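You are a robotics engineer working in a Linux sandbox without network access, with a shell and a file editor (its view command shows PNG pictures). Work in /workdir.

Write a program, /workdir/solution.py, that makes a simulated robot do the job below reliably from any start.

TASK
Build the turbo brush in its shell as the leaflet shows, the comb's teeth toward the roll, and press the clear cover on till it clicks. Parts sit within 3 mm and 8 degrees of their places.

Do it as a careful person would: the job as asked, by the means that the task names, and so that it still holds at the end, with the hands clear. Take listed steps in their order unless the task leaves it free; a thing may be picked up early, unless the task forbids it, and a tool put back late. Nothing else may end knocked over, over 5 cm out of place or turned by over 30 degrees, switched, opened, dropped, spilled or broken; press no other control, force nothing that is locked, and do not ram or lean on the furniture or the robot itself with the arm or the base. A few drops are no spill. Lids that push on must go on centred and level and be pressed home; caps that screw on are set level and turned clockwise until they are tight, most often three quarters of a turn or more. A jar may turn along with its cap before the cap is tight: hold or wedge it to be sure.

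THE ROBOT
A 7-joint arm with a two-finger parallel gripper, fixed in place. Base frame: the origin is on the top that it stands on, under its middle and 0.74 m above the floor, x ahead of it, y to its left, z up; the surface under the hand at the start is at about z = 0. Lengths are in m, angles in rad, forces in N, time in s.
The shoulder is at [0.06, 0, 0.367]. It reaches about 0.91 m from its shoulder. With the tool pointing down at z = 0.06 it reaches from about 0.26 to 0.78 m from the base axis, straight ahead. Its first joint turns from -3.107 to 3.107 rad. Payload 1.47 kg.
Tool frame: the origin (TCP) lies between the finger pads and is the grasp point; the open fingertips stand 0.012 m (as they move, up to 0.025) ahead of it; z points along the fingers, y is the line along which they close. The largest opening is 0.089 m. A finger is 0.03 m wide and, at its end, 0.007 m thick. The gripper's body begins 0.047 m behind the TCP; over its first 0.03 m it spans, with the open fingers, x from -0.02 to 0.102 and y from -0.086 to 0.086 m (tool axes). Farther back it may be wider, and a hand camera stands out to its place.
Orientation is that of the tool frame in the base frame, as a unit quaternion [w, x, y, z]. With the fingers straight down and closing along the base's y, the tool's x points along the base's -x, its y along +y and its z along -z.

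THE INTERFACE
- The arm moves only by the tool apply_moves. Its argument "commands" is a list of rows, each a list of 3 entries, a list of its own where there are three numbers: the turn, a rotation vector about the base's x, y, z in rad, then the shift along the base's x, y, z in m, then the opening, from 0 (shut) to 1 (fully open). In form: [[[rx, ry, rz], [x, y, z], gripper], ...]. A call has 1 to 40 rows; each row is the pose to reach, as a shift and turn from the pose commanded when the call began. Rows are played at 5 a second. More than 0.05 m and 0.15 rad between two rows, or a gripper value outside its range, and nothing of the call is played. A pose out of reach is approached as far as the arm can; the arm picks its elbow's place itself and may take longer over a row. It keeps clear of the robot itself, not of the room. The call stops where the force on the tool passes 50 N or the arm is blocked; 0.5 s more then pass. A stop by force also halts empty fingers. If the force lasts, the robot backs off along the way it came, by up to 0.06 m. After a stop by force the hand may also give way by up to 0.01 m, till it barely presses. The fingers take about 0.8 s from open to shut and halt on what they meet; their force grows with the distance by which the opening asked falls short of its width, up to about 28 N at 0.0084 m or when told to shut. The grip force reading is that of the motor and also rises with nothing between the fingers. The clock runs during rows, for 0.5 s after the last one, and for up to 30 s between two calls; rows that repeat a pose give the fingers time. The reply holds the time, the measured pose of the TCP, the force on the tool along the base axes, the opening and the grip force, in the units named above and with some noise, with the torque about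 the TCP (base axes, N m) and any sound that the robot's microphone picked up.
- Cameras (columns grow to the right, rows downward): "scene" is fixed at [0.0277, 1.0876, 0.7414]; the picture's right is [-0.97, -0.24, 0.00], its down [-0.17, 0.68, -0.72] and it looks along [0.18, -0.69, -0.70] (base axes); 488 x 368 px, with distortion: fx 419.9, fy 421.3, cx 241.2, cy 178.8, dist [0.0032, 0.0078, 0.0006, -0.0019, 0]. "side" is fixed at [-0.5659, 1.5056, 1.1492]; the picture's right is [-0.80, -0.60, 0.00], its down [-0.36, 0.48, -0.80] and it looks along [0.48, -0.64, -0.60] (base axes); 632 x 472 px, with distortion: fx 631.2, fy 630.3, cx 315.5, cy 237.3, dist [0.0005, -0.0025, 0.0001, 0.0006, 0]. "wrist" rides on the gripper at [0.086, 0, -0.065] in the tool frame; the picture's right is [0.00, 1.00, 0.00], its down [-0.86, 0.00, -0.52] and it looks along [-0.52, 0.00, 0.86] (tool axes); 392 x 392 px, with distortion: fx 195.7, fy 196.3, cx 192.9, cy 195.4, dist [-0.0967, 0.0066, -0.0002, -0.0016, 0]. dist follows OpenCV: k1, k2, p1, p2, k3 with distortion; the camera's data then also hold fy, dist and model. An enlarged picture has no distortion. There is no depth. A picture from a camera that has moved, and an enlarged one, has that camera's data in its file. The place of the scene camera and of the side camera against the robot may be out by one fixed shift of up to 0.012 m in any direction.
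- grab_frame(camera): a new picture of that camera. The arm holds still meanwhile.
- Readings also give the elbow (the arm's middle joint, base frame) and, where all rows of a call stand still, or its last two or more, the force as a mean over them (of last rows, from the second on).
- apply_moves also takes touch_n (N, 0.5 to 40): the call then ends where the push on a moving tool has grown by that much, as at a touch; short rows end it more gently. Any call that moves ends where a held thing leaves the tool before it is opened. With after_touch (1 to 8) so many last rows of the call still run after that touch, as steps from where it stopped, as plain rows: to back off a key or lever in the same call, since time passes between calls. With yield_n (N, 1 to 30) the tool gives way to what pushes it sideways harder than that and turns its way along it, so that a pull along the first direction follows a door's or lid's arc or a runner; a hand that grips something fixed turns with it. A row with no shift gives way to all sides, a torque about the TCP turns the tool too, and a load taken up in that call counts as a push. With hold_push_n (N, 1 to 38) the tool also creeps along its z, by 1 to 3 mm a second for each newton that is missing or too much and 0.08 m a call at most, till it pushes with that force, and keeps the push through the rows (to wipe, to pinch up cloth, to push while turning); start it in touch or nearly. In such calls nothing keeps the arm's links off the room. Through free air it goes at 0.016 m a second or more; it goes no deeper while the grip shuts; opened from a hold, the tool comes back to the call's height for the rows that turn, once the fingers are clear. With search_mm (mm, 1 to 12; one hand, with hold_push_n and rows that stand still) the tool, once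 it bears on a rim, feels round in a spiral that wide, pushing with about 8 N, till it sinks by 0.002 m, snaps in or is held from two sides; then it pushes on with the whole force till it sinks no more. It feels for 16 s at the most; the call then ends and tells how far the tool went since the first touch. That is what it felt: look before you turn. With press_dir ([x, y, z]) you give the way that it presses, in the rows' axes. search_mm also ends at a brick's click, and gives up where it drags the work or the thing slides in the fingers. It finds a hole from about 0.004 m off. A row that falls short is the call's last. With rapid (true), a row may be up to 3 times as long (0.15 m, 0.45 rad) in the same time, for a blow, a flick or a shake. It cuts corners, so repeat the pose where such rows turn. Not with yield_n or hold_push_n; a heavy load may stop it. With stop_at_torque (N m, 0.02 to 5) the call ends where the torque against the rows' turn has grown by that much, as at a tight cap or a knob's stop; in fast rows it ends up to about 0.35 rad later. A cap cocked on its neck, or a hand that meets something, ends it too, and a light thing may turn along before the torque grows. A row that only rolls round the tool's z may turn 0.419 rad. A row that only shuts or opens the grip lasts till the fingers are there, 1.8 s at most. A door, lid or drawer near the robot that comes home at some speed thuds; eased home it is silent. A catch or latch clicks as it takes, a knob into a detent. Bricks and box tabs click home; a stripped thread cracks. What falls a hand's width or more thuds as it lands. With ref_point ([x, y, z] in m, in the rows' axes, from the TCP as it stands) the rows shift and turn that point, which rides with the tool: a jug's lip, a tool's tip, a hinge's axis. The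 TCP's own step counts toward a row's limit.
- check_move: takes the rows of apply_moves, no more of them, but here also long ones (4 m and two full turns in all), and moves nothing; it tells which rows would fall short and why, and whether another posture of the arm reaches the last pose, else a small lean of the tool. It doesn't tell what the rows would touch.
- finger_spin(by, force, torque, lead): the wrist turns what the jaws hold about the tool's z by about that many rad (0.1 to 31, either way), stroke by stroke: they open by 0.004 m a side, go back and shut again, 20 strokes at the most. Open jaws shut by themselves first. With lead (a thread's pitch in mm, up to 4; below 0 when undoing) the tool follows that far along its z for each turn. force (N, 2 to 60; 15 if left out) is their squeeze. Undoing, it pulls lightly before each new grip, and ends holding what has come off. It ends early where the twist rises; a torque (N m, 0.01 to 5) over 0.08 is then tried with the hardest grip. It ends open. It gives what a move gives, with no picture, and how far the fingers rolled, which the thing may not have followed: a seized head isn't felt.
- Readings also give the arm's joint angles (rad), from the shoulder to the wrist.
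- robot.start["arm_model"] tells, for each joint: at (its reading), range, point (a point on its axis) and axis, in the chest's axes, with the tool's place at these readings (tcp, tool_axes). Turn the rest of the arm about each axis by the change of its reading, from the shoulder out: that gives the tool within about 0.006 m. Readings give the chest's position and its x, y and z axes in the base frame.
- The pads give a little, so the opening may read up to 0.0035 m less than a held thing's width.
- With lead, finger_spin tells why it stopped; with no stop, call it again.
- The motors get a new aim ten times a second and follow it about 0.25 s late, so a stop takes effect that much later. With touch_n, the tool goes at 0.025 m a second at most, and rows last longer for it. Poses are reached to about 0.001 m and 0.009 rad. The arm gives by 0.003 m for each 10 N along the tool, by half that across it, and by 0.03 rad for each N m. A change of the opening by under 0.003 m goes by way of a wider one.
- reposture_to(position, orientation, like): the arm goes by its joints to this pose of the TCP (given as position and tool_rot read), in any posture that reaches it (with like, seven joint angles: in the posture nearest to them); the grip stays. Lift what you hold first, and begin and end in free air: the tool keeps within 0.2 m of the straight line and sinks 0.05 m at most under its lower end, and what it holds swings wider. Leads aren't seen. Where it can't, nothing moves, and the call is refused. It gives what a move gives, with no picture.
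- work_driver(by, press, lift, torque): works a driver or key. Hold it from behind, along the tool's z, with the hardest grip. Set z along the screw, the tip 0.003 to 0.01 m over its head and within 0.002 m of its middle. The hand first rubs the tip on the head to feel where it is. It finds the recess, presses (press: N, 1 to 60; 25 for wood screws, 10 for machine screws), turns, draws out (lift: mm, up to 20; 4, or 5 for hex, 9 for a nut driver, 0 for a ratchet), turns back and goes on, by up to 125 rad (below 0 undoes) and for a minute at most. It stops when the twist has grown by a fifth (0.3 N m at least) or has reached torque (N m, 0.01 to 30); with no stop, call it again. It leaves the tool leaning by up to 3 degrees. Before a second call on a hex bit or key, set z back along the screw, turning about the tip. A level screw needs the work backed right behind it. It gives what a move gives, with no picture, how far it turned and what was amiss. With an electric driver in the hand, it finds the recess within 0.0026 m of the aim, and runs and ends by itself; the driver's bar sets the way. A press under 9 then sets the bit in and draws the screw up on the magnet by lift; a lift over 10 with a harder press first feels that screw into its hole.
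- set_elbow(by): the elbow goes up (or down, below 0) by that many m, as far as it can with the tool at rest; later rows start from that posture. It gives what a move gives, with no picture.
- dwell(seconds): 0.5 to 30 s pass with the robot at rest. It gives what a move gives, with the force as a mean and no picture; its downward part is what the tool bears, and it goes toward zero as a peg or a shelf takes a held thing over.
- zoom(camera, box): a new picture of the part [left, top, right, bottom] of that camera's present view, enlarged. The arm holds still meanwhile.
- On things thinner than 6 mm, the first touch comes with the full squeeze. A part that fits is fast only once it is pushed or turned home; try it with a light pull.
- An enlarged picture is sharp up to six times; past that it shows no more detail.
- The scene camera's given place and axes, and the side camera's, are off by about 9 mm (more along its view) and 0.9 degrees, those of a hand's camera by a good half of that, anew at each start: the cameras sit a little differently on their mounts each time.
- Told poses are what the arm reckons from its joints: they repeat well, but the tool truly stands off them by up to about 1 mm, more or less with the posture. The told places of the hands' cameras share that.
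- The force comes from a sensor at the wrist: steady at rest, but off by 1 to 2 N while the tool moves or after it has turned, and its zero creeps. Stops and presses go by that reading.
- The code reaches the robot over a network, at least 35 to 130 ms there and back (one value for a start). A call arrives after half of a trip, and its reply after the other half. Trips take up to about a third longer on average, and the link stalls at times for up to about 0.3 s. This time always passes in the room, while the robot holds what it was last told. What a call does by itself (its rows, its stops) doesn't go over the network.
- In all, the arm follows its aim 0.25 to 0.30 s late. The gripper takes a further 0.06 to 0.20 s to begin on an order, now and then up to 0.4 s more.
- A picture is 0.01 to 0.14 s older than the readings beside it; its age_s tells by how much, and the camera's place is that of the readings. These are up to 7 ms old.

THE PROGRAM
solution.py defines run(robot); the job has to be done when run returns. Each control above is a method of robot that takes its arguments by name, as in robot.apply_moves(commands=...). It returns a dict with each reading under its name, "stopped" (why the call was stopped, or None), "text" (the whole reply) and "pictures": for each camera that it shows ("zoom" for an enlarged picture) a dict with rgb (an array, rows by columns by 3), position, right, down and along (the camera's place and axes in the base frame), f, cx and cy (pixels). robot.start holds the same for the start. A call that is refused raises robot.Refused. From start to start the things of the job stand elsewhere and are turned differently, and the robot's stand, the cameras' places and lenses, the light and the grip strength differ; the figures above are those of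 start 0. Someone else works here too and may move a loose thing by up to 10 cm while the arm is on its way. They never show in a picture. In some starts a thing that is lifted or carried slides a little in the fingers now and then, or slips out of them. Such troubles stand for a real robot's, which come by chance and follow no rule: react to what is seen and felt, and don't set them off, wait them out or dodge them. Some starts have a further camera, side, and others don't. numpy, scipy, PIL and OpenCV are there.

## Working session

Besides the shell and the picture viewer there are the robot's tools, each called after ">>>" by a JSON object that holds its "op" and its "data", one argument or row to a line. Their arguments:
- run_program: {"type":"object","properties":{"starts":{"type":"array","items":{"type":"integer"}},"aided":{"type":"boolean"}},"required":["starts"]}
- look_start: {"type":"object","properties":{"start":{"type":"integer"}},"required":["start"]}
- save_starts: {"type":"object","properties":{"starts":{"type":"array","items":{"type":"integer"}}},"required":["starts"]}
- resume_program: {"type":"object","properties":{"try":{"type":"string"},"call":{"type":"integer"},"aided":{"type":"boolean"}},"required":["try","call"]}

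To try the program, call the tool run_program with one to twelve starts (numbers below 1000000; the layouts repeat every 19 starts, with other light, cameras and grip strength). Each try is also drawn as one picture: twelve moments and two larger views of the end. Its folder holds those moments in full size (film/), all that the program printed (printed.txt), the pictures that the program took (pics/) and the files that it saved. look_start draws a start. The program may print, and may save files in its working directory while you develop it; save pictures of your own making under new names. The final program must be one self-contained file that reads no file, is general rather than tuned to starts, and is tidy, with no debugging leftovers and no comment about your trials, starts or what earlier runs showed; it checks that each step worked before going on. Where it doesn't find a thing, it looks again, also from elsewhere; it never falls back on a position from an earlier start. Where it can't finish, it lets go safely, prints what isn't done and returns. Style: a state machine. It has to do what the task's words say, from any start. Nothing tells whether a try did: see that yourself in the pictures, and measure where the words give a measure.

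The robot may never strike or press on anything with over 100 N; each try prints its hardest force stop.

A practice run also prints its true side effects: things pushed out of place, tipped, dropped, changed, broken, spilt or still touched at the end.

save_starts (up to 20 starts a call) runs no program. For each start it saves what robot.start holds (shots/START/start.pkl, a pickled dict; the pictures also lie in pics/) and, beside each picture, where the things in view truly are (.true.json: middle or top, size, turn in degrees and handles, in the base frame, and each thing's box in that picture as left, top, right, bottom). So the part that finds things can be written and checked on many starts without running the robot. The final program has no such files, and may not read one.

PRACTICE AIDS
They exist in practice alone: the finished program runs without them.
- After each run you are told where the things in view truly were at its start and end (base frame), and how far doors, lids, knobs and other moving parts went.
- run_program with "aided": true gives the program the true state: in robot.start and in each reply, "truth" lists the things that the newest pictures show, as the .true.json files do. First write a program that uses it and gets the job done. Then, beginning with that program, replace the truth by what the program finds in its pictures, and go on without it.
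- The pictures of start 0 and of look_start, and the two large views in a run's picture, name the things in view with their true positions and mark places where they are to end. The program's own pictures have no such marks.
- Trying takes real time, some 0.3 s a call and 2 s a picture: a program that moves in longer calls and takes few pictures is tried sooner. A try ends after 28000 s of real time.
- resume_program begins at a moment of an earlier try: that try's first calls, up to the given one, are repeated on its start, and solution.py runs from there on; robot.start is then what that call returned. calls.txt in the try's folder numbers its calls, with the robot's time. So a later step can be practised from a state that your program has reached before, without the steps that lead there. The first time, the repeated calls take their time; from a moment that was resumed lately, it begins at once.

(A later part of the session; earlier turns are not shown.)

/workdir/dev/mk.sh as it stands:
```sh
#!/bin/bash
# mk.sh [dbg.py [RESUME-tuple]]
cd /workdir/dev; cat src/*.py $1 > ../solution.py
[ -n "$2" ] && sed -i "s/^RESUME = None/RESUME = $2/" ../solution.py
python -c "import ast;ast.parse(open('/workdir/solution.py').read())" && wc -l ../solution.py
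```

```bash
cd /workdir/dev; ./mk.sh dbg.py; ls /workdir/runs | tail -50 | tr '\n' ' '; cat lq.sh; cat src/30_vision.py
```

```text
1920 ../solution.py
016_start9 017_start10 017_start11 017_start12 017_start13 017_start14 017_start15 017_start16 017_start17 017_start18 018_start10 019_start10 020_start10 021_start10 022_start10 022_start3 023_start10 023_start14 023_start3 023_start7 024_start0 024_start1 024_start12 024_start17 024_start5 024_start9 025_start5 026_start0 026_start1 026_start18 026_start2 026_start4 026_start5 027_start11 027_start12 027_start13 027_start15 027_start16 027_start17 027_start3 027_start5 027_start6 027_start8 027_start9 028_start11 029_start3 030_start3 031_start9 032_start9 033_start15 #!/bin/bash
# quiet log
W=${W:-220} /workdir/dev/lg.sh "$@" | grep -v "apply {touch_n: 5.0}.*[0-9] $\|LET_GO.*LOOK\|apply {} " | sed 's/drift [^]]*\] [0-9.]*,* *//g; s/ it found no way there; nothing moved//; s/ r[0-9]*\]/]/'


# ---------------------------------------------------------------------------------------------
# Fitting models to pictures
# ---------------------------------------------------------------------------------------------

# How far off a pose may be: three shifts in mm and three turns in degrees.
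ANYWHERE, ON_LEVEL, IN_HAND = (10, 10, 10, 15, 15, 15), (10, 10, 0.02, 0.02, 0.02, 10), (0.6, 0.3, 1.2, 0.5, 1.5, 0.5)
PADS = shift(z=19)
NEUTRAL = np.array([0.17, -0.1])
# log(red / green), log(blue / green) and log brightness against the table's, then their spreads:
# along the way from neutral to that tint, across it, and in brightness.
PALETTE = {'table': (0.0, 0.0, -0.1, 0.04, 0.025, 0.5), 'clear': (0.15, 0.04, -0.1, 0.03, 0.035, 0.35),
           'dark': (0.15, -0.06, -0.7, 0.035, 0.035, 0.4), 'grey': (0.155, -0.07, 0.22, 0.02, 0.02, 0.3),
           'white': (0.19, -0.135, 0.4, 0.025, 0.025, 0.45), 'wood': (0.37, -0.43, -0.05, 0.08, 0.035, 0.45),
           'brass': (0.36, -0.76, -0.35, 0.22, 0.08, 0.5), 'orange': (0.82, -0.85, -0.55, 0.25, 0.16, 0.5),
           'red': (1.05, -0.11, -0.8, 0.28, 0.07, 0.5), 'purple': (0.5, 0.5, -0.55, 0.22, 0.08, 0.5),
           'green': (-0.48, -0.76, -0.9, 0.28, 0.2, 0.55)}


class Optics:
    """What is known of the hand camera: how it sits off its told place, and the table's colour in it."""

    def __init__(self):
        self.error, self.table = np.eye(4), None


class View:
    """An undistorted picture, the camera that took it, and the hand as it stood then."""

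    def __init__(self, picture, optics, tool=None, hand=None):
        self.image = picture['rgb'].astype(np.float32)
        self.size = np.array(self.image.shape[1::-1])
        self.focal, self.middle = picture['f'], np.array([picture['cx'], picture['cy']])
        self.told = told_camera(picture)
        self.optics, self.tool, self.hands = optics, tool, [hand] * (hand is not None)

    @property
    def camera(self):
        return self.told @ self.optics.error

    def colours(self):
        """For each colour of the palette, how likely each pixel is to show it, from 0 to 255."""
        logs = np.log((cv2.GaussianBlur(self.image, (0, 0), 1.0) + 8) / (self.optics.table + 8).astype(np.float32))
        red, blue, light = logs[..., 0] - logs[..., 1], logs[..., 2] - logs[..., 1], logs.mean(2)
        odds = {}
        for name, (mean_red, mean_blue, mean_light, along, across, shade) in PALETTE.items():
            cos, sin = unit(np.array([mean_red, mean_blue]) - NEUTRAL).tolist()
            r, b = red - mean_red, blue - mean_blue
            misfit = ((cos * r + sin * b) / along) ** 2 + ((cos * b - sin * r) / across) ** 2 + ((light - mean_light) / shade) ** 2
            odds[name] = (1 + misfit / 8) ** -5.5 / (along * across) ** 0.5
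        total = sum(odds.values()) + 0.02
        return {name: (255 * odds[name] / total).astype(np.uint8) for name in odds}

    def open_pixels(self, bodies):
        """1 for the pixels that neither the hand nor one of the bodies covers, else 0."""
        mask = np.ones(self.image.shape[:2], np.uint8)
        for body in bodies + self.hands:
            model = body.model
            for solid, colour in [(model.corners, model.main_colour)] if model.spins else zip(model.solids, model.colours):
                pixels, depth = self.project(carry(body.pose_in(self), solid))
                if colour != 'clear' and depth.max() > 20:
                    cv2.fillConvexPoly(mask, cv2.convexHull(np.clip(pixels, -3e4, 3e4).astype(np.int32)), 0)
        return cv2.erode(mask, np.ones((5, 5), np.uint8))

    def project(self, points):
        local = carry(inverse(self.camera), points)
        depth = np.maximum(local[..., 2], 1.0)
        return local[..., :2] / depth[..., None] * self.focal + self.middle, depth

    def on_level(self, pixels, height):
        """Where the rays through the pixels meet a level plane."""
        camera = self.camera
        rays = (np.asarray(pixels) - self.middle) / self.focal @ camera[:3, :2].T + camera[:3, 2]
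        return camera[:3, 3] + rays * (height - camera[2, 3]) / np.minimum(rays[..., 2:], -1e-3)

    def sees(self, points, bodies, margin=3):
        """Which points lie in the picture with neither the hand nor one of the bodies in front."""
        pixels, _ = self.project(points)
        seen = np.all((pixels > margin) & (pixels < self.size - 1 - margin), axis=1)
        for body in bodies + self.hands:
            if seen.any():
                back = inverse(body.pose_in(self))
                seen[seen] = ~body.model.hides(carry(back, points[seen]), carry(back, self.camera[:3, 3]))
        return seen

    def edges_of(self, body, others):
        """The body's visible edge points, their pixels, the picture's normals there, and mm per pixel."""
        pose = body.pose_in(self)
        outline = body.model.outline(carry(inverse(pose), self.camera[:3, 3]))
        points, along = carry(pose, outline[:, 0]), outline[:, 1] @ pose[:3, :3].T
        seen = self.sees(points, [body] + others)
        points, along = points[seen], along[seen]
        pixels, depth = self.project(points)
        tangent = unit(self.project(points + 0.1 * along)[0] - pixels)
        return points, pixels, tangent[:, ::-1] * [1, -1], depth / self.focal

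    def edges_near(self, pixels, normals, span):
        """The four clearest edges on a line across each pixel: their offsets and clearness, 0 to 1."""
        steps = np.arange(-span, span + 1)
        line = pixels[:, None] + steps[:, None] * normals[:, None]
        sideways = 1.5 * normals[:, None, ::-1] * [1, -1]
        profile = sum(sample(self.image, line + k * sideways) for k in (-1, 0, 1)) / 3
        slope = np.linalg.norm(gaussian_filter1d(profile, 1.0, axis=1, order=1, mode='nearest'), axis=2)
        before, here, after = slope[:, :-2], slope[:, 1:-1], slope[:, 2:]
        contrast = np.where((here > before) & (here >= after), here / np.sqrt(profile[:, 1:-1].mean(2) + 20), 0)
        offsets = steps[1:-1] + (after - before) / np.maximum(4 * here - 2 * (before + after), 1e-6)
        best = np.argsort(-contrast, axis=1)[:, :4]
        contrast = np.take_along_axis(contrast, best, 1)
        clearness = contrast ** 4 / (contrast ** 4 + 0.25 ** 4) * np.minimum(0.5 + contrast / 3, 1)
        return np.where(contrast > 0, np.take_along_axis(offsets, best, 1), 0), clearness


def told_camera(picture):
    pose = shift(*1000 * np.array(picture['position']))
    axes = np.array([picture['right'], picture['down'], picture['along']]).T
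    pose[:3, :3] = Rotation.from_matrix(axes).as_matrix()
    return pose


def stitch(pictures):
    """One picture out of overlapping enlargements that were taken from the same place."""
    spans = np.array([(np.array([(0, 0), np.subtract(p['rgb'].shape[1::-1], 1)]) - (p['cx'], p['cy'])) / p['f'] for p in pictures])
    low, high = spans[:, 0].min(0), spans[:, 1].max(0)
    low = np.where(spans[:, 0] < low + 0.35, spans[:, 0], -np.inf).max(0)
    high = np.where(spans[:, 1] > high - 0.35, spans[:, 1], np.inf).min(0)
    focal = 0.9 * max(picture['f'] for picture in pictures)
    rgb = np.zeros((*((high - low) * focal).astype(int)[::-1], 3), np.uint8)
    for picture, span in sorted(zip(pictures, spans), key=lambda pair: pair[0]['f']):
        scale = np.c_[np.eye(2) * focal / picture['f'], (span[0] - low) * focal]
        cv2.warpAffine(picture['rgb'], scale, rgb.shape[1::-1], rgb, cv2.INTER_CUBIC, cv2.BORDER_TRANSPARENT)
    return {**pictures[0], 'rgb': rgb, 'f': focal, 'cx': -low[0] * focal, 'cy': -low[1] * focal}


def table_colour(views):
    """The colour of the table, which is the bluest large area in the pictures."""
    colours = np.vstack([cv2.resize(view.image, None, fx=0.1, fy=0.1, interpolation=cv2.INTER_AREA).reshape(-1, 3) for view in views])
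    colours = colours[colours.min(1) > 30]
    tints = np.log((colours[:, [0, 2]] + 8) / (colours[:, [1]] + 8))
    chosen = np.argsort(tints[:, 1] - tints[:, 0])[int(0.85 * len(tints)):]
    for _ in range(4):
        chosen = np.linalg.norm(tints - np.median(tints[chosen], axis=0), axis=1) < 0.06
    return np.exp(np.insert(np.median(tints[chosen], axis=0), 1, 0)) * (np.median(colours[chosen, 1]) + 8) - 8


def sample(image, pixels, border=cv2.BORDER_REPLICATE):
    return cv2.remap(image, pixels.astype(np.float32), None, cv2.INTER_LINEAR, borderMode=border)


def edge_terms(view, body, others, reach):
    """For each visible edge point: how it moves across its edge with the body's pose and with the
    camera's, the picture's edges within reach (all in mm), their clearness and the blur."""
    points, pixels, normals, scale = view.edges_of(body, others)
    if len(points) < 4:
        return None
    offsets, clearness = view.edges_near(pixels, normals, int(np.clip(reach / np.median(scale), 2, 50)) + 2)
    camera = view.camera
    local = carry(inverse(camera), points)
    across = np.c_[normals, -(normals * local[:, :2]).sum(1) / local[:, 2]]
    to_body = inverse(body.pose_in(view)) @ camera
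    by_body = across @ to_body[:3, :3].T
    rates = np.c_[by_body, np.cross(carry(to_body, local), by_body), -across, -np.cross(local, across)]
    return rates, offsets * scale[:, None], clearness, np.hypot(0.2, 0.6 * scale)


def firmness(doubt, body=None):
    """The weight that holds a pose where it is. A doubt is about the body's own axes, or those of the pads that hold it."""
    weights = np.diag(np.r_[doubt[:3], np.radians(doubt[3:])] ** -2.0)
    if body and body.held:
        pose = inverse(PADS) @ body.pose
        axes = pose[:3, :3]
        rates = np.block([[axes, np.cross(pose[:3, 3], axes.T).T], [0 * axes, axes]])
        weights = rates.T @ weights @ rates
    weights[3, 3] += 1e8 * bool(body and body.model.spins)
    return weights


def refine(bodies, views, others, reach, doubt, camera_doubt=None):
    """Moves the bodies till their edges lie on those of the pictures. With camera_doubt the camera's error is fitted too."""
    count = 6 * len(bodies)
    stiffness = block_diag(*[firmness(doubt, body) for body in bodies], firmness(camera_doubt or (1e-6,) * 6))
    total = np.zeros(count + 6)
    for width in np.geomspace(reach, 0.5, int(np.log2(reach / 0.5) * 1.3) + 2):
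        rows = []
        for view, (index, body) in itertools.product(views, enumerate(bodies)):
            terms = edge_terms(view, body, [other for other in [*bodies, *others] if other is not body], width * 1.5)
            if terms:
                rates = np.zeros((len(terms[0]), count + 6))
                rates[:, 6 * index:6 * index + 6], rates[:, count:] = terms[0][:, :6], terms[0][:, 6:]
                rows.append((rates, *terms[1:], np.full(len(rates), body.model.step / 8)))
        if not rows:
            return
        rates, offsets, clearness, blur, share = (np.concatenate(column) for column in zip(*rows))
        step = np.zeros(count + 6)
        for spread in np.geomspace(width / 1.5, width / 4, 6):
            sigma = np.hypot(spread, blur)
            match = clearness * np.exp(-0.5 * ((offsets - (rates @ step)[:, None]) / sigma[:, None]) ** 2)
            match *= (share / sigma ** 2 / (match.sum(1) + 0.25))[:, None]
            step = np.linalg.solve((rates.T * match.sum(1)) @ rates + stiffness, rates.T @ (match * offsets).sum(1) - stiffness @ total)
        total += step
        for index, body in enumerate(bodies):
            body.pose = body.pose @ twist(step[6 * index:6 * index + 6])
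        if camera_doubt:
            views[0].optics.error = views[0].optics.error @ twist(step[count:])


def drift_of(landmark, view, others):
    """The small move that takes a body from where it is known to be to where this picture shows it."""
    seen = Body(landmark.model, landmark.pose)
    refine([seen], [view], [other for other in others if other is not landmark], 2.0, (0.7, 0.7, 0.4, 0.1, 0.1, 0.2))
    return seen.pose @ inverse(landmark.pose)


def edge_hits(body, views, others):
    """For each visible edge point of the body, how well the pictures bear it out, from 0 to 1."""
    hits = [np.empty(0)]
    for view in views:
        terms = edge_terms(view, body, [other for other in others if other is not body], 1.0)
        if terms:
            _, offsets, clearness, blur = terms
            hits.append((clearness * np.exp(-0.5 * (offsets / (1.5 * blur[:, None])) ** 2)).max(1))
    return np.concatenate(hits)


def edge_support(body, views, others=()):
    """The share of the body's visible edges that the pictures bear out."""
    hits = edge_hits(body, views, others)
    return float(hits.sum() / (len(hits) + body.model.sharp.sum() // 25 + 5) / body.model.contrast)


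def colour_support(body, views, others=()):
    """The share of the body's visible faces of its main colour that the pictures show in that colour."""
    model, hits, weights = body.model, [0.0], [5.0]
    skin = thinned(model.skin[model.skin_colour == model.main_colour], 400)
    for view in views:
        pose = body.pose_in(view)
        points = carry(pose, skin[:, 0])
        facing = (unit(view.camera[:3, 3] - points) * (skin[:, 1] @ pose[:3, :3].T)).sum(1)
        seen = (facing > 0.2) & view.sees(points, [body] + [other for other in others if other is not body])
        if seen.any():
            hits += list(sample(view.colours[model.main_colour], view.project(points[None, seen])[0])[0] / 255)
            weights += list(facing[seen])
    return float(np.average(hits, weights=weights))


def likeness(body, views, others=()):
    return edge_support(body, views, others) * min(1.0, colour_support(body, views, others) / 0.6)


def evidence(body, views, others):
    """A measure to choose between poses of one thing: unlike likeness, it grows with each edge that a pose explains."""
    return (edge_hits(body, views, others) - 0.35 * body.model.contrast).sum() * colour_support(body, views, others)


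def colour_peaks(model, beliefs, middle, radius, heights):
    """Points where several views agree on a patch of the model's main colour, the best first."""
    size = 0.8 * np.ptp(model.skin[model.skin_colour == model.main_colour, 0], axis=0).max()
    cell = max(2.0, size / 12)
    steps = np.arange(-radius, radius, cell)
    grid = np.stack(np.meshgrid(heights, middle[1] + steps, middle[0] + steps, indexing='ij')[::-1], -1)
    total, count = np.zeros(grid.shape[:3], np.float32), np.full(grid.shape[:3], 0.3, np.float32)
    for view, belief in beliefs:
        for level, points in enumerate(grid):
            shown = sample(belief[model.main_colour], view.project(points)[0], cv2.BORDER_CONSTANT)
            total[level] += (shown + 0.5) * (shown != 0)
            count[level] += shown != 0
    near, far = (np.array([cv2.GaussianBlur(level, (0, 0), blur * size / cell) for level in total / count]) for blur in (0.3, 0.9))
    strength, level = (near - far).max(0), (near - far).argmax(0)
    rows, columns = np.nonzero((strength == cv2.dilate(strength, np.ones((13, 13)))) & (strength > max(0.04, 0.25 * strength.max())))
    order = np.argsort(-strength[rows, columns])
    return grid[level[rows, columns], rows, columns][order]


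def colour_fit(model, poses, beliefs, steps, level):
    """Shifts and turns each pose till the model covers most of its own colours; gives the best first."""
    chosen = thinned(np.flatnonzero(np.isin(model.skin_colour, list(PALETTE)) & (model.skin[:, 1, 2] > (-0.5 if level else -2))), 260)
    skin, colours = model.skin[chosen].astype(np.float32), model.skin_colour[chosen]
    lowest = -(model.corners @ poses[:, 2, :3].T).min(0)
    for step in steps:
        points, normals = (skin[:, k] @ poses[:, :3, :3].transpose(0, 2, 1) for k in (0, 1))
        ways = np.stack([*np.eye(3)[:, None, None] + 0 * points, np.cross((0, 0, 1 / model.radius), points)], 1)
        points = points + poses[:, None, :3, 3]
        trials = points[:, None] + step * np.concatenate([ways, -ways, 0 * ways[:, :1]], 1)
        scores = np.zeros((len(poses), 9))
        for view, belief in beliefs:
            facing = np.maximum((unit(view.camera[:3, 3] - points) * normals).sum(2), 0)
            pixels = view.project(trials)[0].reshape(-1, len(skin), 2)
            for colour in set(colours):
                shown = sample(belief[colour], pixels[:, colours == colour], cv2.BORDER_CONSTANT)
                scores += (shown.reshape(*scores.shape, -1) * facing[:, None, colours == colour]).sum(2)
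        ahead, back, here = scores[:, :4], scores[:, 4:8], scores[:, 8:]
        moves = step * np.clip((ahead - back) / np.maximum(4 * here - 2 * (ahead + back), 1e-3), -1, 1) * (1, 1, not level, 1)
        poses[:, :3, 3] += moves[:, :3]
        poses[:, :3, :3] = Rotation.from_rotvec(moves[:, 3:] * (0, 0, 1 / model.radius)).as_matrix() @ poses[:, :3, :3]
        poses[:, 2, 3] = np.maximum(poses[:, 2, 3], lowest)
    return poses[np.argsort(-scores.max(1))]


def settle(body, views, others, doubt=ANYWHERE, reach=4.0):
    """Refines the body's pose. Teeth, ribs and bristles fit in several places, so it tries those too."""
    others = [other for other in others if other is not body]
    refine([body], views, others, reach, doubt)
    pivot = shift(*body.model.centre)
    jolts = [(shift(side * step), 1.5) for step in (1.7, 3.4, 5) for side in (1, -1)]
    jolts += [(pivot @ turn(axis, side * 7) @ inverse(pivot), 3.0) for axis in 'xyz' for side in (1, -1)
              if doubt[3 + 'xyz'.index(axis)] > 1 and not (axis == 'x' and body.model.spins)]
    best, untried = evidence(body, views, others), list(jolts)
    while untried:
        jolt, reach = untried.pop(0)
        trial = Body(body.model, body.pose @ jolt)
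        refine([trial], views, others, reach, doubt)
        score = evidence(trial, views, others)
        if score > best + 0.03 * abs(best) + 0.5:
            body.pose, best, untried = trial.pose, score, list(jolts)
    return body


def settle_any_way_round(body, views, others, doubt=ANYWHERE):
    """The body settled, or the same turned end for end or upside down if the pictures speak for that."""
    model = body.model
    pivot = shift(*(0, 0, 15) if model is COMB else model.patch)
    flip = pivot @ turn('y' if model is BLOCK else 'z', 180) @ inverse(pivot)
    best = evidence(settle(body, views, others, doubt), views, others)
    for _ in range(3):
        twin = settle(Body(model, body.pose @ flip), views, others, doubt)
        score = evidence(twin, views, others)
        if score < best + 0.03 * abs(best):
            break
        body, best = twin, score
    return body


def search(model, rests, views, middle, radius, known, hiding, level=False):
    """The likeliest body of that model near middle, and its likeness.

    rests are the ways in which it may lie, known the other bodies, and hiding those of them whose
    pixels tell nothing of it. A level body stands flat on the table."""
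    beliefs = []
    for view in views:
        mask = view.open_pixels(hiding).astype(np.float32)
        beliefs.append((view, {colour: (view.colours[colour] / np.float32(255) - 0.5) * mask
                               for colour in set(model.colours) & set(PALETTE)}))
    stride, doubt, found = min(model.radius / 3, 16), ON_LEVEL if level else ANYWHERE, []

    def weigh(pose):
        body = Body(model, pose)
        refine([body], views, known, max(5.0, model.radius / 10), np.minimum(doubt, (10, 10, 10, *0.5 + 15 * np.abs(pose[2, :3]))))
        return body, likeness(body, views, known) * (body.corners[:, 2].min() > -12)

    for peak in colour_peaks(model, beliefs, middle, radius, [model.patch[2]] if level else [6, 18, 30, 42])[:5]:
        poses = np.array([turn('z', yaw) @ rest for rest in rests for yaw in range(0, 360, 20)])
        poses[:, :3, 3] = peak - poses[:, :3, :3] @ model.patch
        seeing, distinct = [pair for pair in beliefs if pair[0].sees(peak[None], [], -60)[0]], []
        for pose in colour_fit(model, poses, seeing, [stride] * (6 if level else 3) + [stride / 2] * 2, level):
            if len(distinct) < 2 * len(rests) and all(model.apart(pose, other)[1] > 25 or abs(pose[2, 0] - other[2, 0]) > 0.1
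                                                      for other in distinct):
                distinct.append(pose)
        poses = colour_fit(model, np.array(distinct), seeing, np.geomspace(stride, 1, 8), level)
        if colour_support(Body(model, poses[0]), views, known) > 0.3:
            found += map(weigh, poses)
    if not found:
        return None, 0.0
    best = settle_any_way_round(max(found, key=lambda pair: pair[1])[0], views, known, doubt)
    return best, likeness(best, views, known)


def locate(expected, rests, views, others):
    """The body as close pictures show it, at or near the place where it is expected."""
    body = settle_any_way_round(expected, views, others)
    if views and likeness(body, views, others) < 0.6:
        found, _ = search(body.model, rests, views, body.middle, 50, others, [])
        body = max(filter(None, (body, found)), key=lambda option: evidence(option, views, others))
    return body
```

>>> {"op": "run_program", "data": {
  "starts": [200,201,202,203,204,205,206,207,208,209]
}}

```text
start 200: the program ran to its end; ended at 581 s after 415 calls; force stops 0; side effects: none; picture: runs/034_start200/film.png
truly, at the start (base frame, m): red comb middle [0.306, -0.026, 0.024], turned -114.0 degrees; bearing block middle [0.308, 0.201, 0.013], turned -43.0 degrees; bearing block middle [0.307, 0.048, 0.022], turned -48.0 degrees; small brush roll middle [0.538, 0.328, 0.034], turned -129.0 degrees; green turbine middle [0.601, 0.279, 0.034], turned -129.0 degrees; orange gear middle [0.698, 0.256, 0.034], turned -129.0 degrees; hose neck middle [0.615, 0.106, 0.019], turned -165.0 degrees; clear turbo brush cover middle [0.37, -0.162, 0.029], turned -140.0 degrees; turbo brush shell middle [0.462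, 0.097, 0.026], turned -135.0 degrees; turbo brush leaflet middle [0.662, -0.149, 0.133], turned -134.0 degrees; comb board middle [0.278, -0.014, 0.011], turned -114.0 degrees; axle board middle [0.611, 0.269, 0.019], turned -129.0 degrees
truly, at the end (base frame, m): red comb middle [0.415, 0.145, 0.028], turned -135.0 degrees; bearing block middle [0.478, 0.178, 0.026], turned -135.0 degrees; bearing block middle [0.382, 0.082, 0.026], turned 45.0 degrees; small brush roll middle [0.43, 0.129, 0.028], turned -135.0 degrees; green turbine middle [0.482, 0.1, 0.036], turned -135.0 degrees; orange gear middle [0.491, 0.148, 0.036], turned 44.0 degrees; hose neck middle [0.513, 0.046, 0.035], turned 45.0 degrees; clear turbo brush cover middle [0.452, 0.107, 0.05], turned -135.0 degrees; turbo brush shell middle [0.462, 0.097, 0.026], turned -135.0 degrees; comb board middle [0.278, -0.014, 0.011], turned -114.0 degrees; axle board middle [0.611, 0.269, 0.019], turned -129.0 degrees; turbo brush leaflet middle [0.662, -0.149, 0.133], turned -134.0 degrees
[415] The brush is built and its cover is on.

start 201: the program ran to its end; ended at 616 s after 403 calls; force stops 0; side effects: none; picture: runs/034_start201/film.png
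truly, at the start (base frame, m): red comb middle [0.709, 0.067, 0.024], turned 25.0 degrees; bearing block middle [0.846, 0.181, 0.013], turned 35.0 degrees; bearing block middle [0.74, 0.164, 0.013], turned 73.0 degrees; small brush roll middle [0.289, 0.145, 0.034], turned 0.0 degrees; green turbine middle [0.288, 0.225, 0.034], turned 0.0 degrees; orange gear middle [0.244, 0.315, 0.034], turned 0.0 degrees; hose neck middle [0.564, 0.309, 0.019], turned -40.0 degrees; clear turbo brush cover middle [0.777, 0.287, 0.029], turned -4.0 degrees; turbo brush shell middle [0.505, 0.158, 0.026], turned 0.0 degrees; axle board middle [0.289, 0.24, 0.019], turned 0.0 degrees; turbo brush leaflet middle [0.505, 0.486, 0.133], turned 0.0 degrees
truly, at the end (base frame, m): red comb middle [0.505, 0.091, 0.028], turned 0.0 degrees; bearing block middle [0.573, 0.111, 0.026], turned -180.0 degrees; bearing block middle [0.437, 0.111, 0.026], turned -180.0 degrees; small brush roll middle [0.506, 0.111, 0.028], turned 0.0 degrees; green turbine middle [0.489, 0.169, 0.036], turned 0.0 degrees; orange gear middle [0.449, 0.142, 0.036], turned 0.0 degrees; hose neck middle [0.505, 0.23, 0.035], turned 0.0 degrees; clear turbo brush cover middle [0.505, 0.144, 0.05], turned 0.0 degrees; turbo brush shell middle [0.505, 0.158, 0.026], turned 0.0 degrees; axle board middle [0.289, 0.24, 0.019], turned 0.0 degrees; comb board middle [0.721, 0.04, 0.011], turned 25.0 degrees; turbo brush leaflet middle [0.505, 0.486, 0.133], turned 0.0 degrees
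[403] The brush is built and its cover is on.

start 202: the program ran to its end; ended at 760 s after 506 calls; force stops 0; side effects: none; picture: runs/034_start202/film.png
truly, at the start (base frame, m): red comb middle [0.229, -0.46, 0.024], turned -93.0 degrees; bearing block middle [0.13, -0.137, 0.013], turned 6.0 degrees; bearing block middle [0.286, -0.417, 0.013], turned 95.0 degrees; small brush roll middle [0.212, 0.047, 0.034], turned -98.0 degrees; green turbine middle [0.292, 0.038, 0.034], turned -98.0 degrees; orange gear middle [0.386, 0.069, 0.034], turned -98.0 degrees; hose neck middle [0.472, 0.07, 0.023], turned -128.0 degrees; clear turbo brush cover middle [0.378, -0.426, 0.029], turned -91.0 degrees; turbo brush shell middle [0.258, -0.205, 0.026], turned -90.0 degrees; comb board middle [0.199, -0.458, 0.011], turned -93.0 degrees; turbo brush leaflet middle [0.568, -0.243, 0.133], turned -91.0 degrees
truly, at the end (base frame, m): red comb middle [0.191, -0.205, 0.028], turned -90.0 degrees; bearing block middle [0.212, -0.273, 0.026], turned 90.0 degrees; bearing block middle [0.212, -0.137, 0.026], turned 90.0 degrees; small brush roll middle [0.212, -0.204, 0.028], turned -90.0 degrees; green turbine middle [0.269, -0.188, 0.036], turned -90.0 degrees; orange gear middle [0.242, -0.149, 0.036], turned 90.0 degrees; hose neck middle [0.331, -0.205, 0.035], turned -90.0 degrees; clear turbo brush cover middle [0.244, -0.205, 0.05], turned -90.0 degrees; turbo brush shell middle [0.258, -0.205, 0.026], turned -90.0 degrees; comb board middle [0.199, -0.458, 0.011], turned -93.0 degrees; axle board middle [0.306, 0.034, 0.019], turned -98.0 degrees; turbo brush leaflet middle [0.568, -0.243, 0.133], turned -91.0 degrees
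[506] The brush is built and its cover is on.

start 203: the program ran to its end; ended at 586 s after 408 calls; force stops 0; side effects: none; picture: runs/034_start203/film.png
truly, at the start (base frame, m): red comb middle [0.693, 0.166, 0.024], turned -8.0 degrees; bearing block middle [0.526, 0.087, 0.013], turned -74.0 degrees; bearing block middle [0.67, 0.232, 0.013], turned 73.0 degrees; small brush roll middle [0.268, 0.231, 0.034], turned 6.0 degrees; green turbine middle [0.258, 0.311, 0.034], turned 6.0 degrees; orange gear middle [0.205, 0.396, 0.034], turned 6.0 degrees; hose neck middle [0.416, 0.39, 0.019], turned -45.0 degrees; clear turbo brush cover middle [0.738, 0.362, 0.029], turned 7.0 degrees; turbo brush shell middle [0.505, 0.258, 0.026], turned 0.0 degrees; comb board middle [0.689, 0.136, 0.011], turned -8.0 degrees; axle board middle [0.258, 0.325, 0.019], turned 6.0 degrees
truly, at the end (base frame, m): red comb middle [0.506, 0.191, 0.028], turned 0.0 degrees; bearing block middle [0.438, 0.212, 0.026], turned 180.0 degrees; bearing block middle [0.573, 0.212, 0.026], turned 0.0 degrees; small brush roll middle [0.506, 0.212, 0.028], turned 0.0 degrees; green turbine middle [0.489, 0.27, 0.036], turned 0.0 degrees; orange gear middle [0.449, 0.242, 0.036], turned 0.0 degrees; hose neck middle [0.506, 0.331, 0.035], turned 0.0 degrees; clear turbo brush cover middle [0.506, 0.244, 0.05], turned 0.0 degrees; turbo brush shell middle [0.506, 0.258, 0.026], turned 0.0 degrees; comb board middle [0.689, 0.136, 0.011], turned -8.0 degrees; axle board middle [0.258, 0.326, 0.019], turned 6.0 degrees; turbo brush leaflet middle [0.505, 0.585, 0.133], turned 0.0 degrees
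[408] The brush is built and its cover is on.

start 204: the program ran to its end; ended at 620 s after 426 calls; force stops 0; side effects: none; picture: runs/034_start204/film.png
truly, at the start (base frame, m): red comb middle [0.257, -0.092, 0.024], turned -147.0 degrees; bearing block middle [0.229, 0.158, 0.013], turned -25.0 degrees; bearing block middle [0.314, 0.123, 0.013], turned -83.0 degrees; small brush roll middle [0.521, 0.364, 0.034], turned -146.0 degrees; green turbine middle [0.566, 0.299, 0.034], turned -146.0 degrees; orange gear middle [0.652, 0.248, 0.034], turned -146.0 degrees; hose neck middle [0.818, 0.143, 0.019], turned -143.0 degrees; clear turbo brush cover middle [0.364, -0.156, 0.029], turned -136.0 degrees; turbo brush shell middle [0.462, 0.097, 0.026], turned -135.0 degrees; comb board middle [0.241, -0.067, 0.011], turned -147.0 degrees; axle board middle [0.573, 0.286, 0.019], turned -146.0 degrees
truly, at the end (base frame, m): red comb middle [0.415, 0.144, 0.028], turned -135.0 degrees; bearing block middle [0.477, 0.177, 0.026], turned -135.0 degrees; bearing block middle [0.381, 0.082, 0.026], turned -135.0 degrees; small brush roll middle [0.429, 0.129, 0.028], turned -135.0 degrees; green turbine middle [0.482, 0.1, 0.036], turned -135.0 degrees; orange gear middle [0.491, 0.147, 0.036], turned -134.0 degrees; hose neck middle [0.514, 0.045, 0.035], turned -135.0 degrees; clear turbo brush cover middle [0.452, 0.107, 0.05], turned -135.0 degrees; turbo brush shell middle [0.462, 0.097, 0.026], turned -135.0 degrees; axle board middle [0.573, 0.285, 0.019], turned -146.0 degrees; comb board middle [0.241, -0.067, 0.011], turned -147.0 degrees; turbo brush leaflet middle [0.651, -0.162, 0.133], turned -137.0 degrees
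[426] The brush is built and its cover is on.

start 205: the program ran to its end; ended at 729 s after 498 calls; force stops 0; side effects: none; picture: runs/034_start205/film.png
truly, at the start (base frame, m): red comb middle [0.136, -0.431, 0.024], turned -106.0 degrees; bearing block middle [0.428, -0.238, 0.013], turned -140.0 degrees; bearing block middle [0.097, -0.297, 0.013], turned -29.0 degrees; small brush roll middle [0.2, 0.003, 0.034], turned -88.0 degrees; green turbine middle [0.28, 0.007, 0.034], turned -88.0 degrees; orange gear middle [0.369, 0.053, 0.034], turned -88.0 degrees; hose neck middle [0.429, 0.146, 0.019], turned -70.0 degrees; clear turbo brush cover middle [0.298, -0.458, 0.029], turned -111.0 degrees; comb board middle [0.107, -0.423, 0.011], turned -106.0 degrees; orange dust skirt middle [0.242, -0.72, 0.014], turned -90.0 degrees; white cone deck middle [0.382, -0.66, 0.01], turned -90.0 degrees; turbo brush shell middle [0.258, -0.205, 0.026], turned -90.0 degrees; grey dust tube middle [0.212, -0.84, 0.034], turned -90.0 degrees; mesh shroud middle [0.377, -0.81, 0.025], turned -90.0 degrees
truly, at the end (base frame, m): red comb middle [0.192, -0.205, 0.028], turned -90.0 degrees; bearing block middle [0.212, -0.273, 0.026], turned 90.0 degrees; bearing block middle [0.212, -0.138, 0.026], turned 90.0 degrees; small brush roll middle [0.212, -0.206, 0.028], turned -90.0 degrees; green turbine middle [0.27, -0.188, 0.036], turned -90.0 degrees; orange gear middle [0.242, -0.149, 0.036], turned 90.0 degrees; hose neck middle [0.331, -0.205, 0.035], turned -90.0 degrees; clear turbo brush cover middle [0.245, -0.205, 0.05], turned -90.0 degrees; turbo brush shell middle [0.259, -0.205, 0.026], turned -90.0 degrees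; axle board middle [0.295, 0.006, 0.019], turned -88.0 degrees; comb board middle [0.107, -0.423, 0.011], turned -106.0 degrees; turbo brush leaflet middle [0.569, -0.144, 0.133], turned -92.0 degrees
[167] CARRY: the comb cannot be set down there as it is held
[171] CARRY: the comb cannot be set down there as it is held
[175] CARRY: the comb cannot be set down there as it is held
[498] The brush is built and its cover is on.

start 206: the program ran to its end; ended at 1024 s after 702 calls; force stops 0; side effects: none; picture: runs/034_start206/film.png
truly, at the start (base frame, m): red comb middle [0.383, 0.023, 0.024], turned -134.0 degrees; bearing block middle [0.386, 0.124, 0.022], turned -98.0 degrees; bearing block middle [0.626, 0.251, 0.013], turned -86.0 degrees; small brush roll middle [0.629, 0.437, 0.034], turned -136.0 degrees; green turbine middle [0.686, 0.381, 0.034], turned -136.0 degrees; orange gear middle [0.78, 0.346, 0.034], turned -136.0 degrees; hose neck middle [0.643, 0.043, 0.019], turned 126.0 degrees; clear turbo brush cover middle [0.472, -0.074, 0.029], turned -138.0 degrees; comb board middle [0.362, 0.044, 0.011], turned -134.0 degrees; turbo brush shell middle [0.532, 0.167, 0.026], turned -135.0 degrees; turbo brush leaflet middle [0.756, -0.056, 0.133], turned -134.0 degrees
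truly, at the end (base frame, m): red comb middle [0.486, 0.215, 0.028], turned -135.0 degrees; bearing block middle [0.452, 0.152, 0.026], turned 45.0 degrees; bearing block middle [0.548, 0.248, 0.026], turned -135.0 degrees; small brush roll middle [0.501, 0.201, 0.028], turned -135.0 degrees; green turbine middle [0.553, 0.171, 0.036], turned -135.0 degrees; orange gear middle [0.562, 0.218, 0.036], turned -135.0 degrees; hose neck middle [0.584, 0.116, 0.035], turned -135.0 degrees; clear turbo brush cover middle [0.523, 0.177, 0.05], turned -135.0 degrees; turbo brush shell middle [0.533, 0.167, 0.026], turned -135.0 degrees; comb board middle [0.362, 0.044, 0.011], turned -134.0 degrees; axle board middle [0.695, 0.369, 0.019], turned -136.0 degrees; turbo brush leaflet middle [0.756, -0.056, 0.133], turned -134.0 degrees
[124] PICK: the hand fell short (stopped in row 5: the held thing left the tool; the commanded p
[259] CARRY: the arm was stopped on its way (the held thing left the tool; the commanded pose is
[363] PICK: the hand fell short (stopped in row 5: the held thing left the tool; the commanded p
[702] The brush is built and its cover is on.

start 207: the program ran to its end; ended at 1871 s after 1168 calls; force stops 1, the hardest at 50 N; side effects: none; picture: runs/034_start207/film.png
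truly, at the start (base frame, m): red comb middle [0.155, -0.364, 0.024], turned -121.0 degrees; bearing block middle [0.313, -0.227, 0.013], turned -67.0 degrees; bearing block middle [0.251, -0.244, 0.013], turned -27.0 degrees; small brush roll middle [0.208, 0.106, 0.034], turned -89.0 degrees; green turbine middle [0.288, 0.109, 0.034], turned -89.0 degrees; orange gear middle [0.378, 0.153, 0.034], turned -89.0 degrees; hose neck middle [0.436, 0.259, 0.019], turned -3.0 degrees; clear turbo brush cover middle [0.324, -0.372, 0.029], turned -105.0 degrees; turbo brush leaflet middle [0.583, -0.167, 0.133], turned -89.0 degrees; axle board middle [0.303, 0.107, 0.019], turned -89.0 degrees; turbo brush shell middle [0.258, -0.105, 0.026], turned -90.0 degrees
truly, at the end (base frame, m): red comb middle [0.208, -0.091, 0.024], turned -89.0 degrees; bearing block middle [0.212, -0.172, 0.026], turned 90.0 degrees; bearing block middle [0.213, -0.037, 0.026], turned -91.0 degrees; small brush roll middle [0.208, 0.106, 0.034], turned -89.0 degrees; green turbine middle [0.288, 0.109, 0.034], turned -89.0 degrees; orange gear middle [0.378, 0.153, 0.034], turned -89.0 degrees; hose neck middle [0.436, 0.259, 0.019], turned -3.0 degrees; clear turbo brush cover middle [0.324, -0.372, 0.029], turned -105.0 degrees; turbo brush shell middle [0.258, -0.105, 0.026], turned -91.0 degrees; axle board middle [0.303, 0.107, 0.019], turned -89.0 degrees; turbo brush leaflet middle [0.583, -0.167, 0.133], turned -89.0 degrees; comb board middle [0.122, -0.346, 0.011], turned -120.0 degrees
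[84] CARRY: the arm was stopped on its way (the held thing left the tool; the commanded pose is
[281] PICK: the second bearing block has slipped out
[400] CARRY: the arm was stopped on its way (the held thing left the tool; the commanded pose is
[466] PICK: the hand fell short (stopped in row 3: the force on the tool changed by as much as w
[542] PICK: the fingers did not close on the comb as they should
[565] PICK: the fingers did not close on the comb as they should
[620] PICK: the fingers did not close on the comb as they should
[643] PICK: the fingers did not close on the comb as they should
[666] PICK: the fingers did not close on the comb as they should
[689] PICK: the hand fell short (stopped in row 3: the force on the tool changed by as much as w
[695] CARRY: the hand fell short (stopped in row 8: the force on the tool changed by as much as 
[701] CARRY: the hand fell short (stopped in row 8: the force on the tool changed by as much as 
[763] CARRY: the hand fell short (stopped in row 6: the held thing left the tool; the commanded 
[907] SET_DOWN: the comb does not go in
[978] SET_DOWN: the comb has slipped out
[1120] SET_DOWN: the comb does not go in
[1152] PLAN: there is no way to grip the comb
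[1168] Not in place: comb, brush roll, gear, turbine, hose neck, cover

start 208: the program ran to its end; ended at 811 s after 494 calls; force stops 0; side effects: none; picture: runs/034_start208/film.png
truly, at the start (base frame, m): red comb middle [0.766, 0.041, 0.024], turned -24.0 degrees; bearing block middle [0.676, 0.071, 0.008], turned -114.0 degrees; bearing block middle [0.641, 0.071, 0.013], turned 31.0 degrees; small brush roll middle [0.284, 0.078, 0.034], turned 7.0 degrees; green turbine middle [0.273, 0.157, 0.034], turned 7.0 degrees; orange gear middle [0.219, 0.241, 0.034], turned 7.0 degrees; hose neck middle [0.166, 0.336, 0.019], turned 104.0 degrees; clear turbo brush cover middle [0.764, 0.212, 0.029], turned -95.0 degrees; turbo brush shell middle [0.505, 0.108, 0.026], turned 0.0 degrees; axle board middle [0.273, 0.172, 0.019], turned 7.0 degrees
truly, at the end (base frame, m): red comb middle [0.505, 0.04, 0.028], turned 0.0 degrees; bearing block middle [0.573, 0.061, 0.026], turned -180.0 degrees; bearing block middle [0.437, 0.061, 0.026], turned 180.0 degrees; small brush roll middle [0.505, 0.061, 0.028], turned 0.0 degrees; green turbine middle [0.489, 0.118, 0.036], turned 0.0 degrees; orange gear middle [0.45, 0.091, 0.036], turned 180.0 degrees; hose neck middle [0.505, 0.18, 0.035], turned 180.0 degrees; clear turbo brush cover middle [0.505, 0.093, 0.05], turned 0.0 degrees; turbo brush shell middle [0.505, 0.107, 0.026], turned 0.0 degrees; axle board middle [0.273, 0.172, 0.019], turned 7.0 degrees; comb board middle [0.754, 0.014, 0.011], turned -24.0 degrees; turbo brush leaflet middle [0.499, 0.429, 0.133], turned -1.0 degrees
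[494] The brush is built and its cover is on.

start 209: the program ran to its end; ended at 809 s after 506 calls; force stops 0; side effects: none; picture: runs/034_start209/film.png
truly, at the start (base frame, m): red comb middle [0.257, 0.267, 0.024], turned -82.0 degrees; bearing block middle [0.119, 0.349, 0.013], turned 123.0 degrees; bearing block middle [0.273, 0.167, 0.004], turned 48.0 degrees; small brush roll middle [0.155, 0.693, 0.034], turned -87.0 degrees; green turbine middle [0.234, 0.698, 0.034], turned -87.0 degrees; orange gear middle [0.322, 0.746, 0.034], turned -87.0 degrees; hose neck middle [0.102, 0.511, 0.019], turned -112.0 degrees; clear turbo brush cover middle [0.397, 0.288, 0.029], turned -84.0 degrees; comb board middle [0.227, 0.262, 0.011], turned -82.0 degrees; turbo brush shell middle [0.258, 0.495, 0.026], turned -90.0 degrees; white cone deck middle [0.382, 0.04, 0.01], turned -90.0 degrees; turbo brush leaflet middle [0.586, 0.495, 0.133], turned -90.0 degrees; orange dust skirt middle [0.242, -0.02, 0.014], turned -90.0 degrees
truly, at the end (base frame, m): red comb middle [0.191, 0.496, 0.028], turned -90.0 degrees; bearing block middle [0.211, 0.428, 0.026], turned 90.0 degrees; bearing block middle [0.212, 0.563, 0.026], turned 90.0 degrees; small brush roll middle [0.211, 0.496, 0.028], turned -90.0 degrees; green turbine middle [0.269, 0.513, 0.036], turned -90.0 degrees; orange gear middle [0.242, 0.552, 0.036], turned -90.0 degrees; hose neck middle [0.33, 0.495, 0.035], turned -90.0 degrees; clear turbo brush cover middle [0.244, 0.495, 0.05], turned -90.0 degrees; turbo brush shell middle [0.258, 0.495, 0.026], turned -90.0 degrees; comb board middle [0.227, 0.262, 0.011], turned -82.0 degrees; axle board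 middle [0.25, 0.697, 0.019], turned -87.0 degrees; turbo brush leaflet middle [0.586, 0.495, 0.133], turned -90.0 degrees
[506] The brush is built and its cover is on.
```

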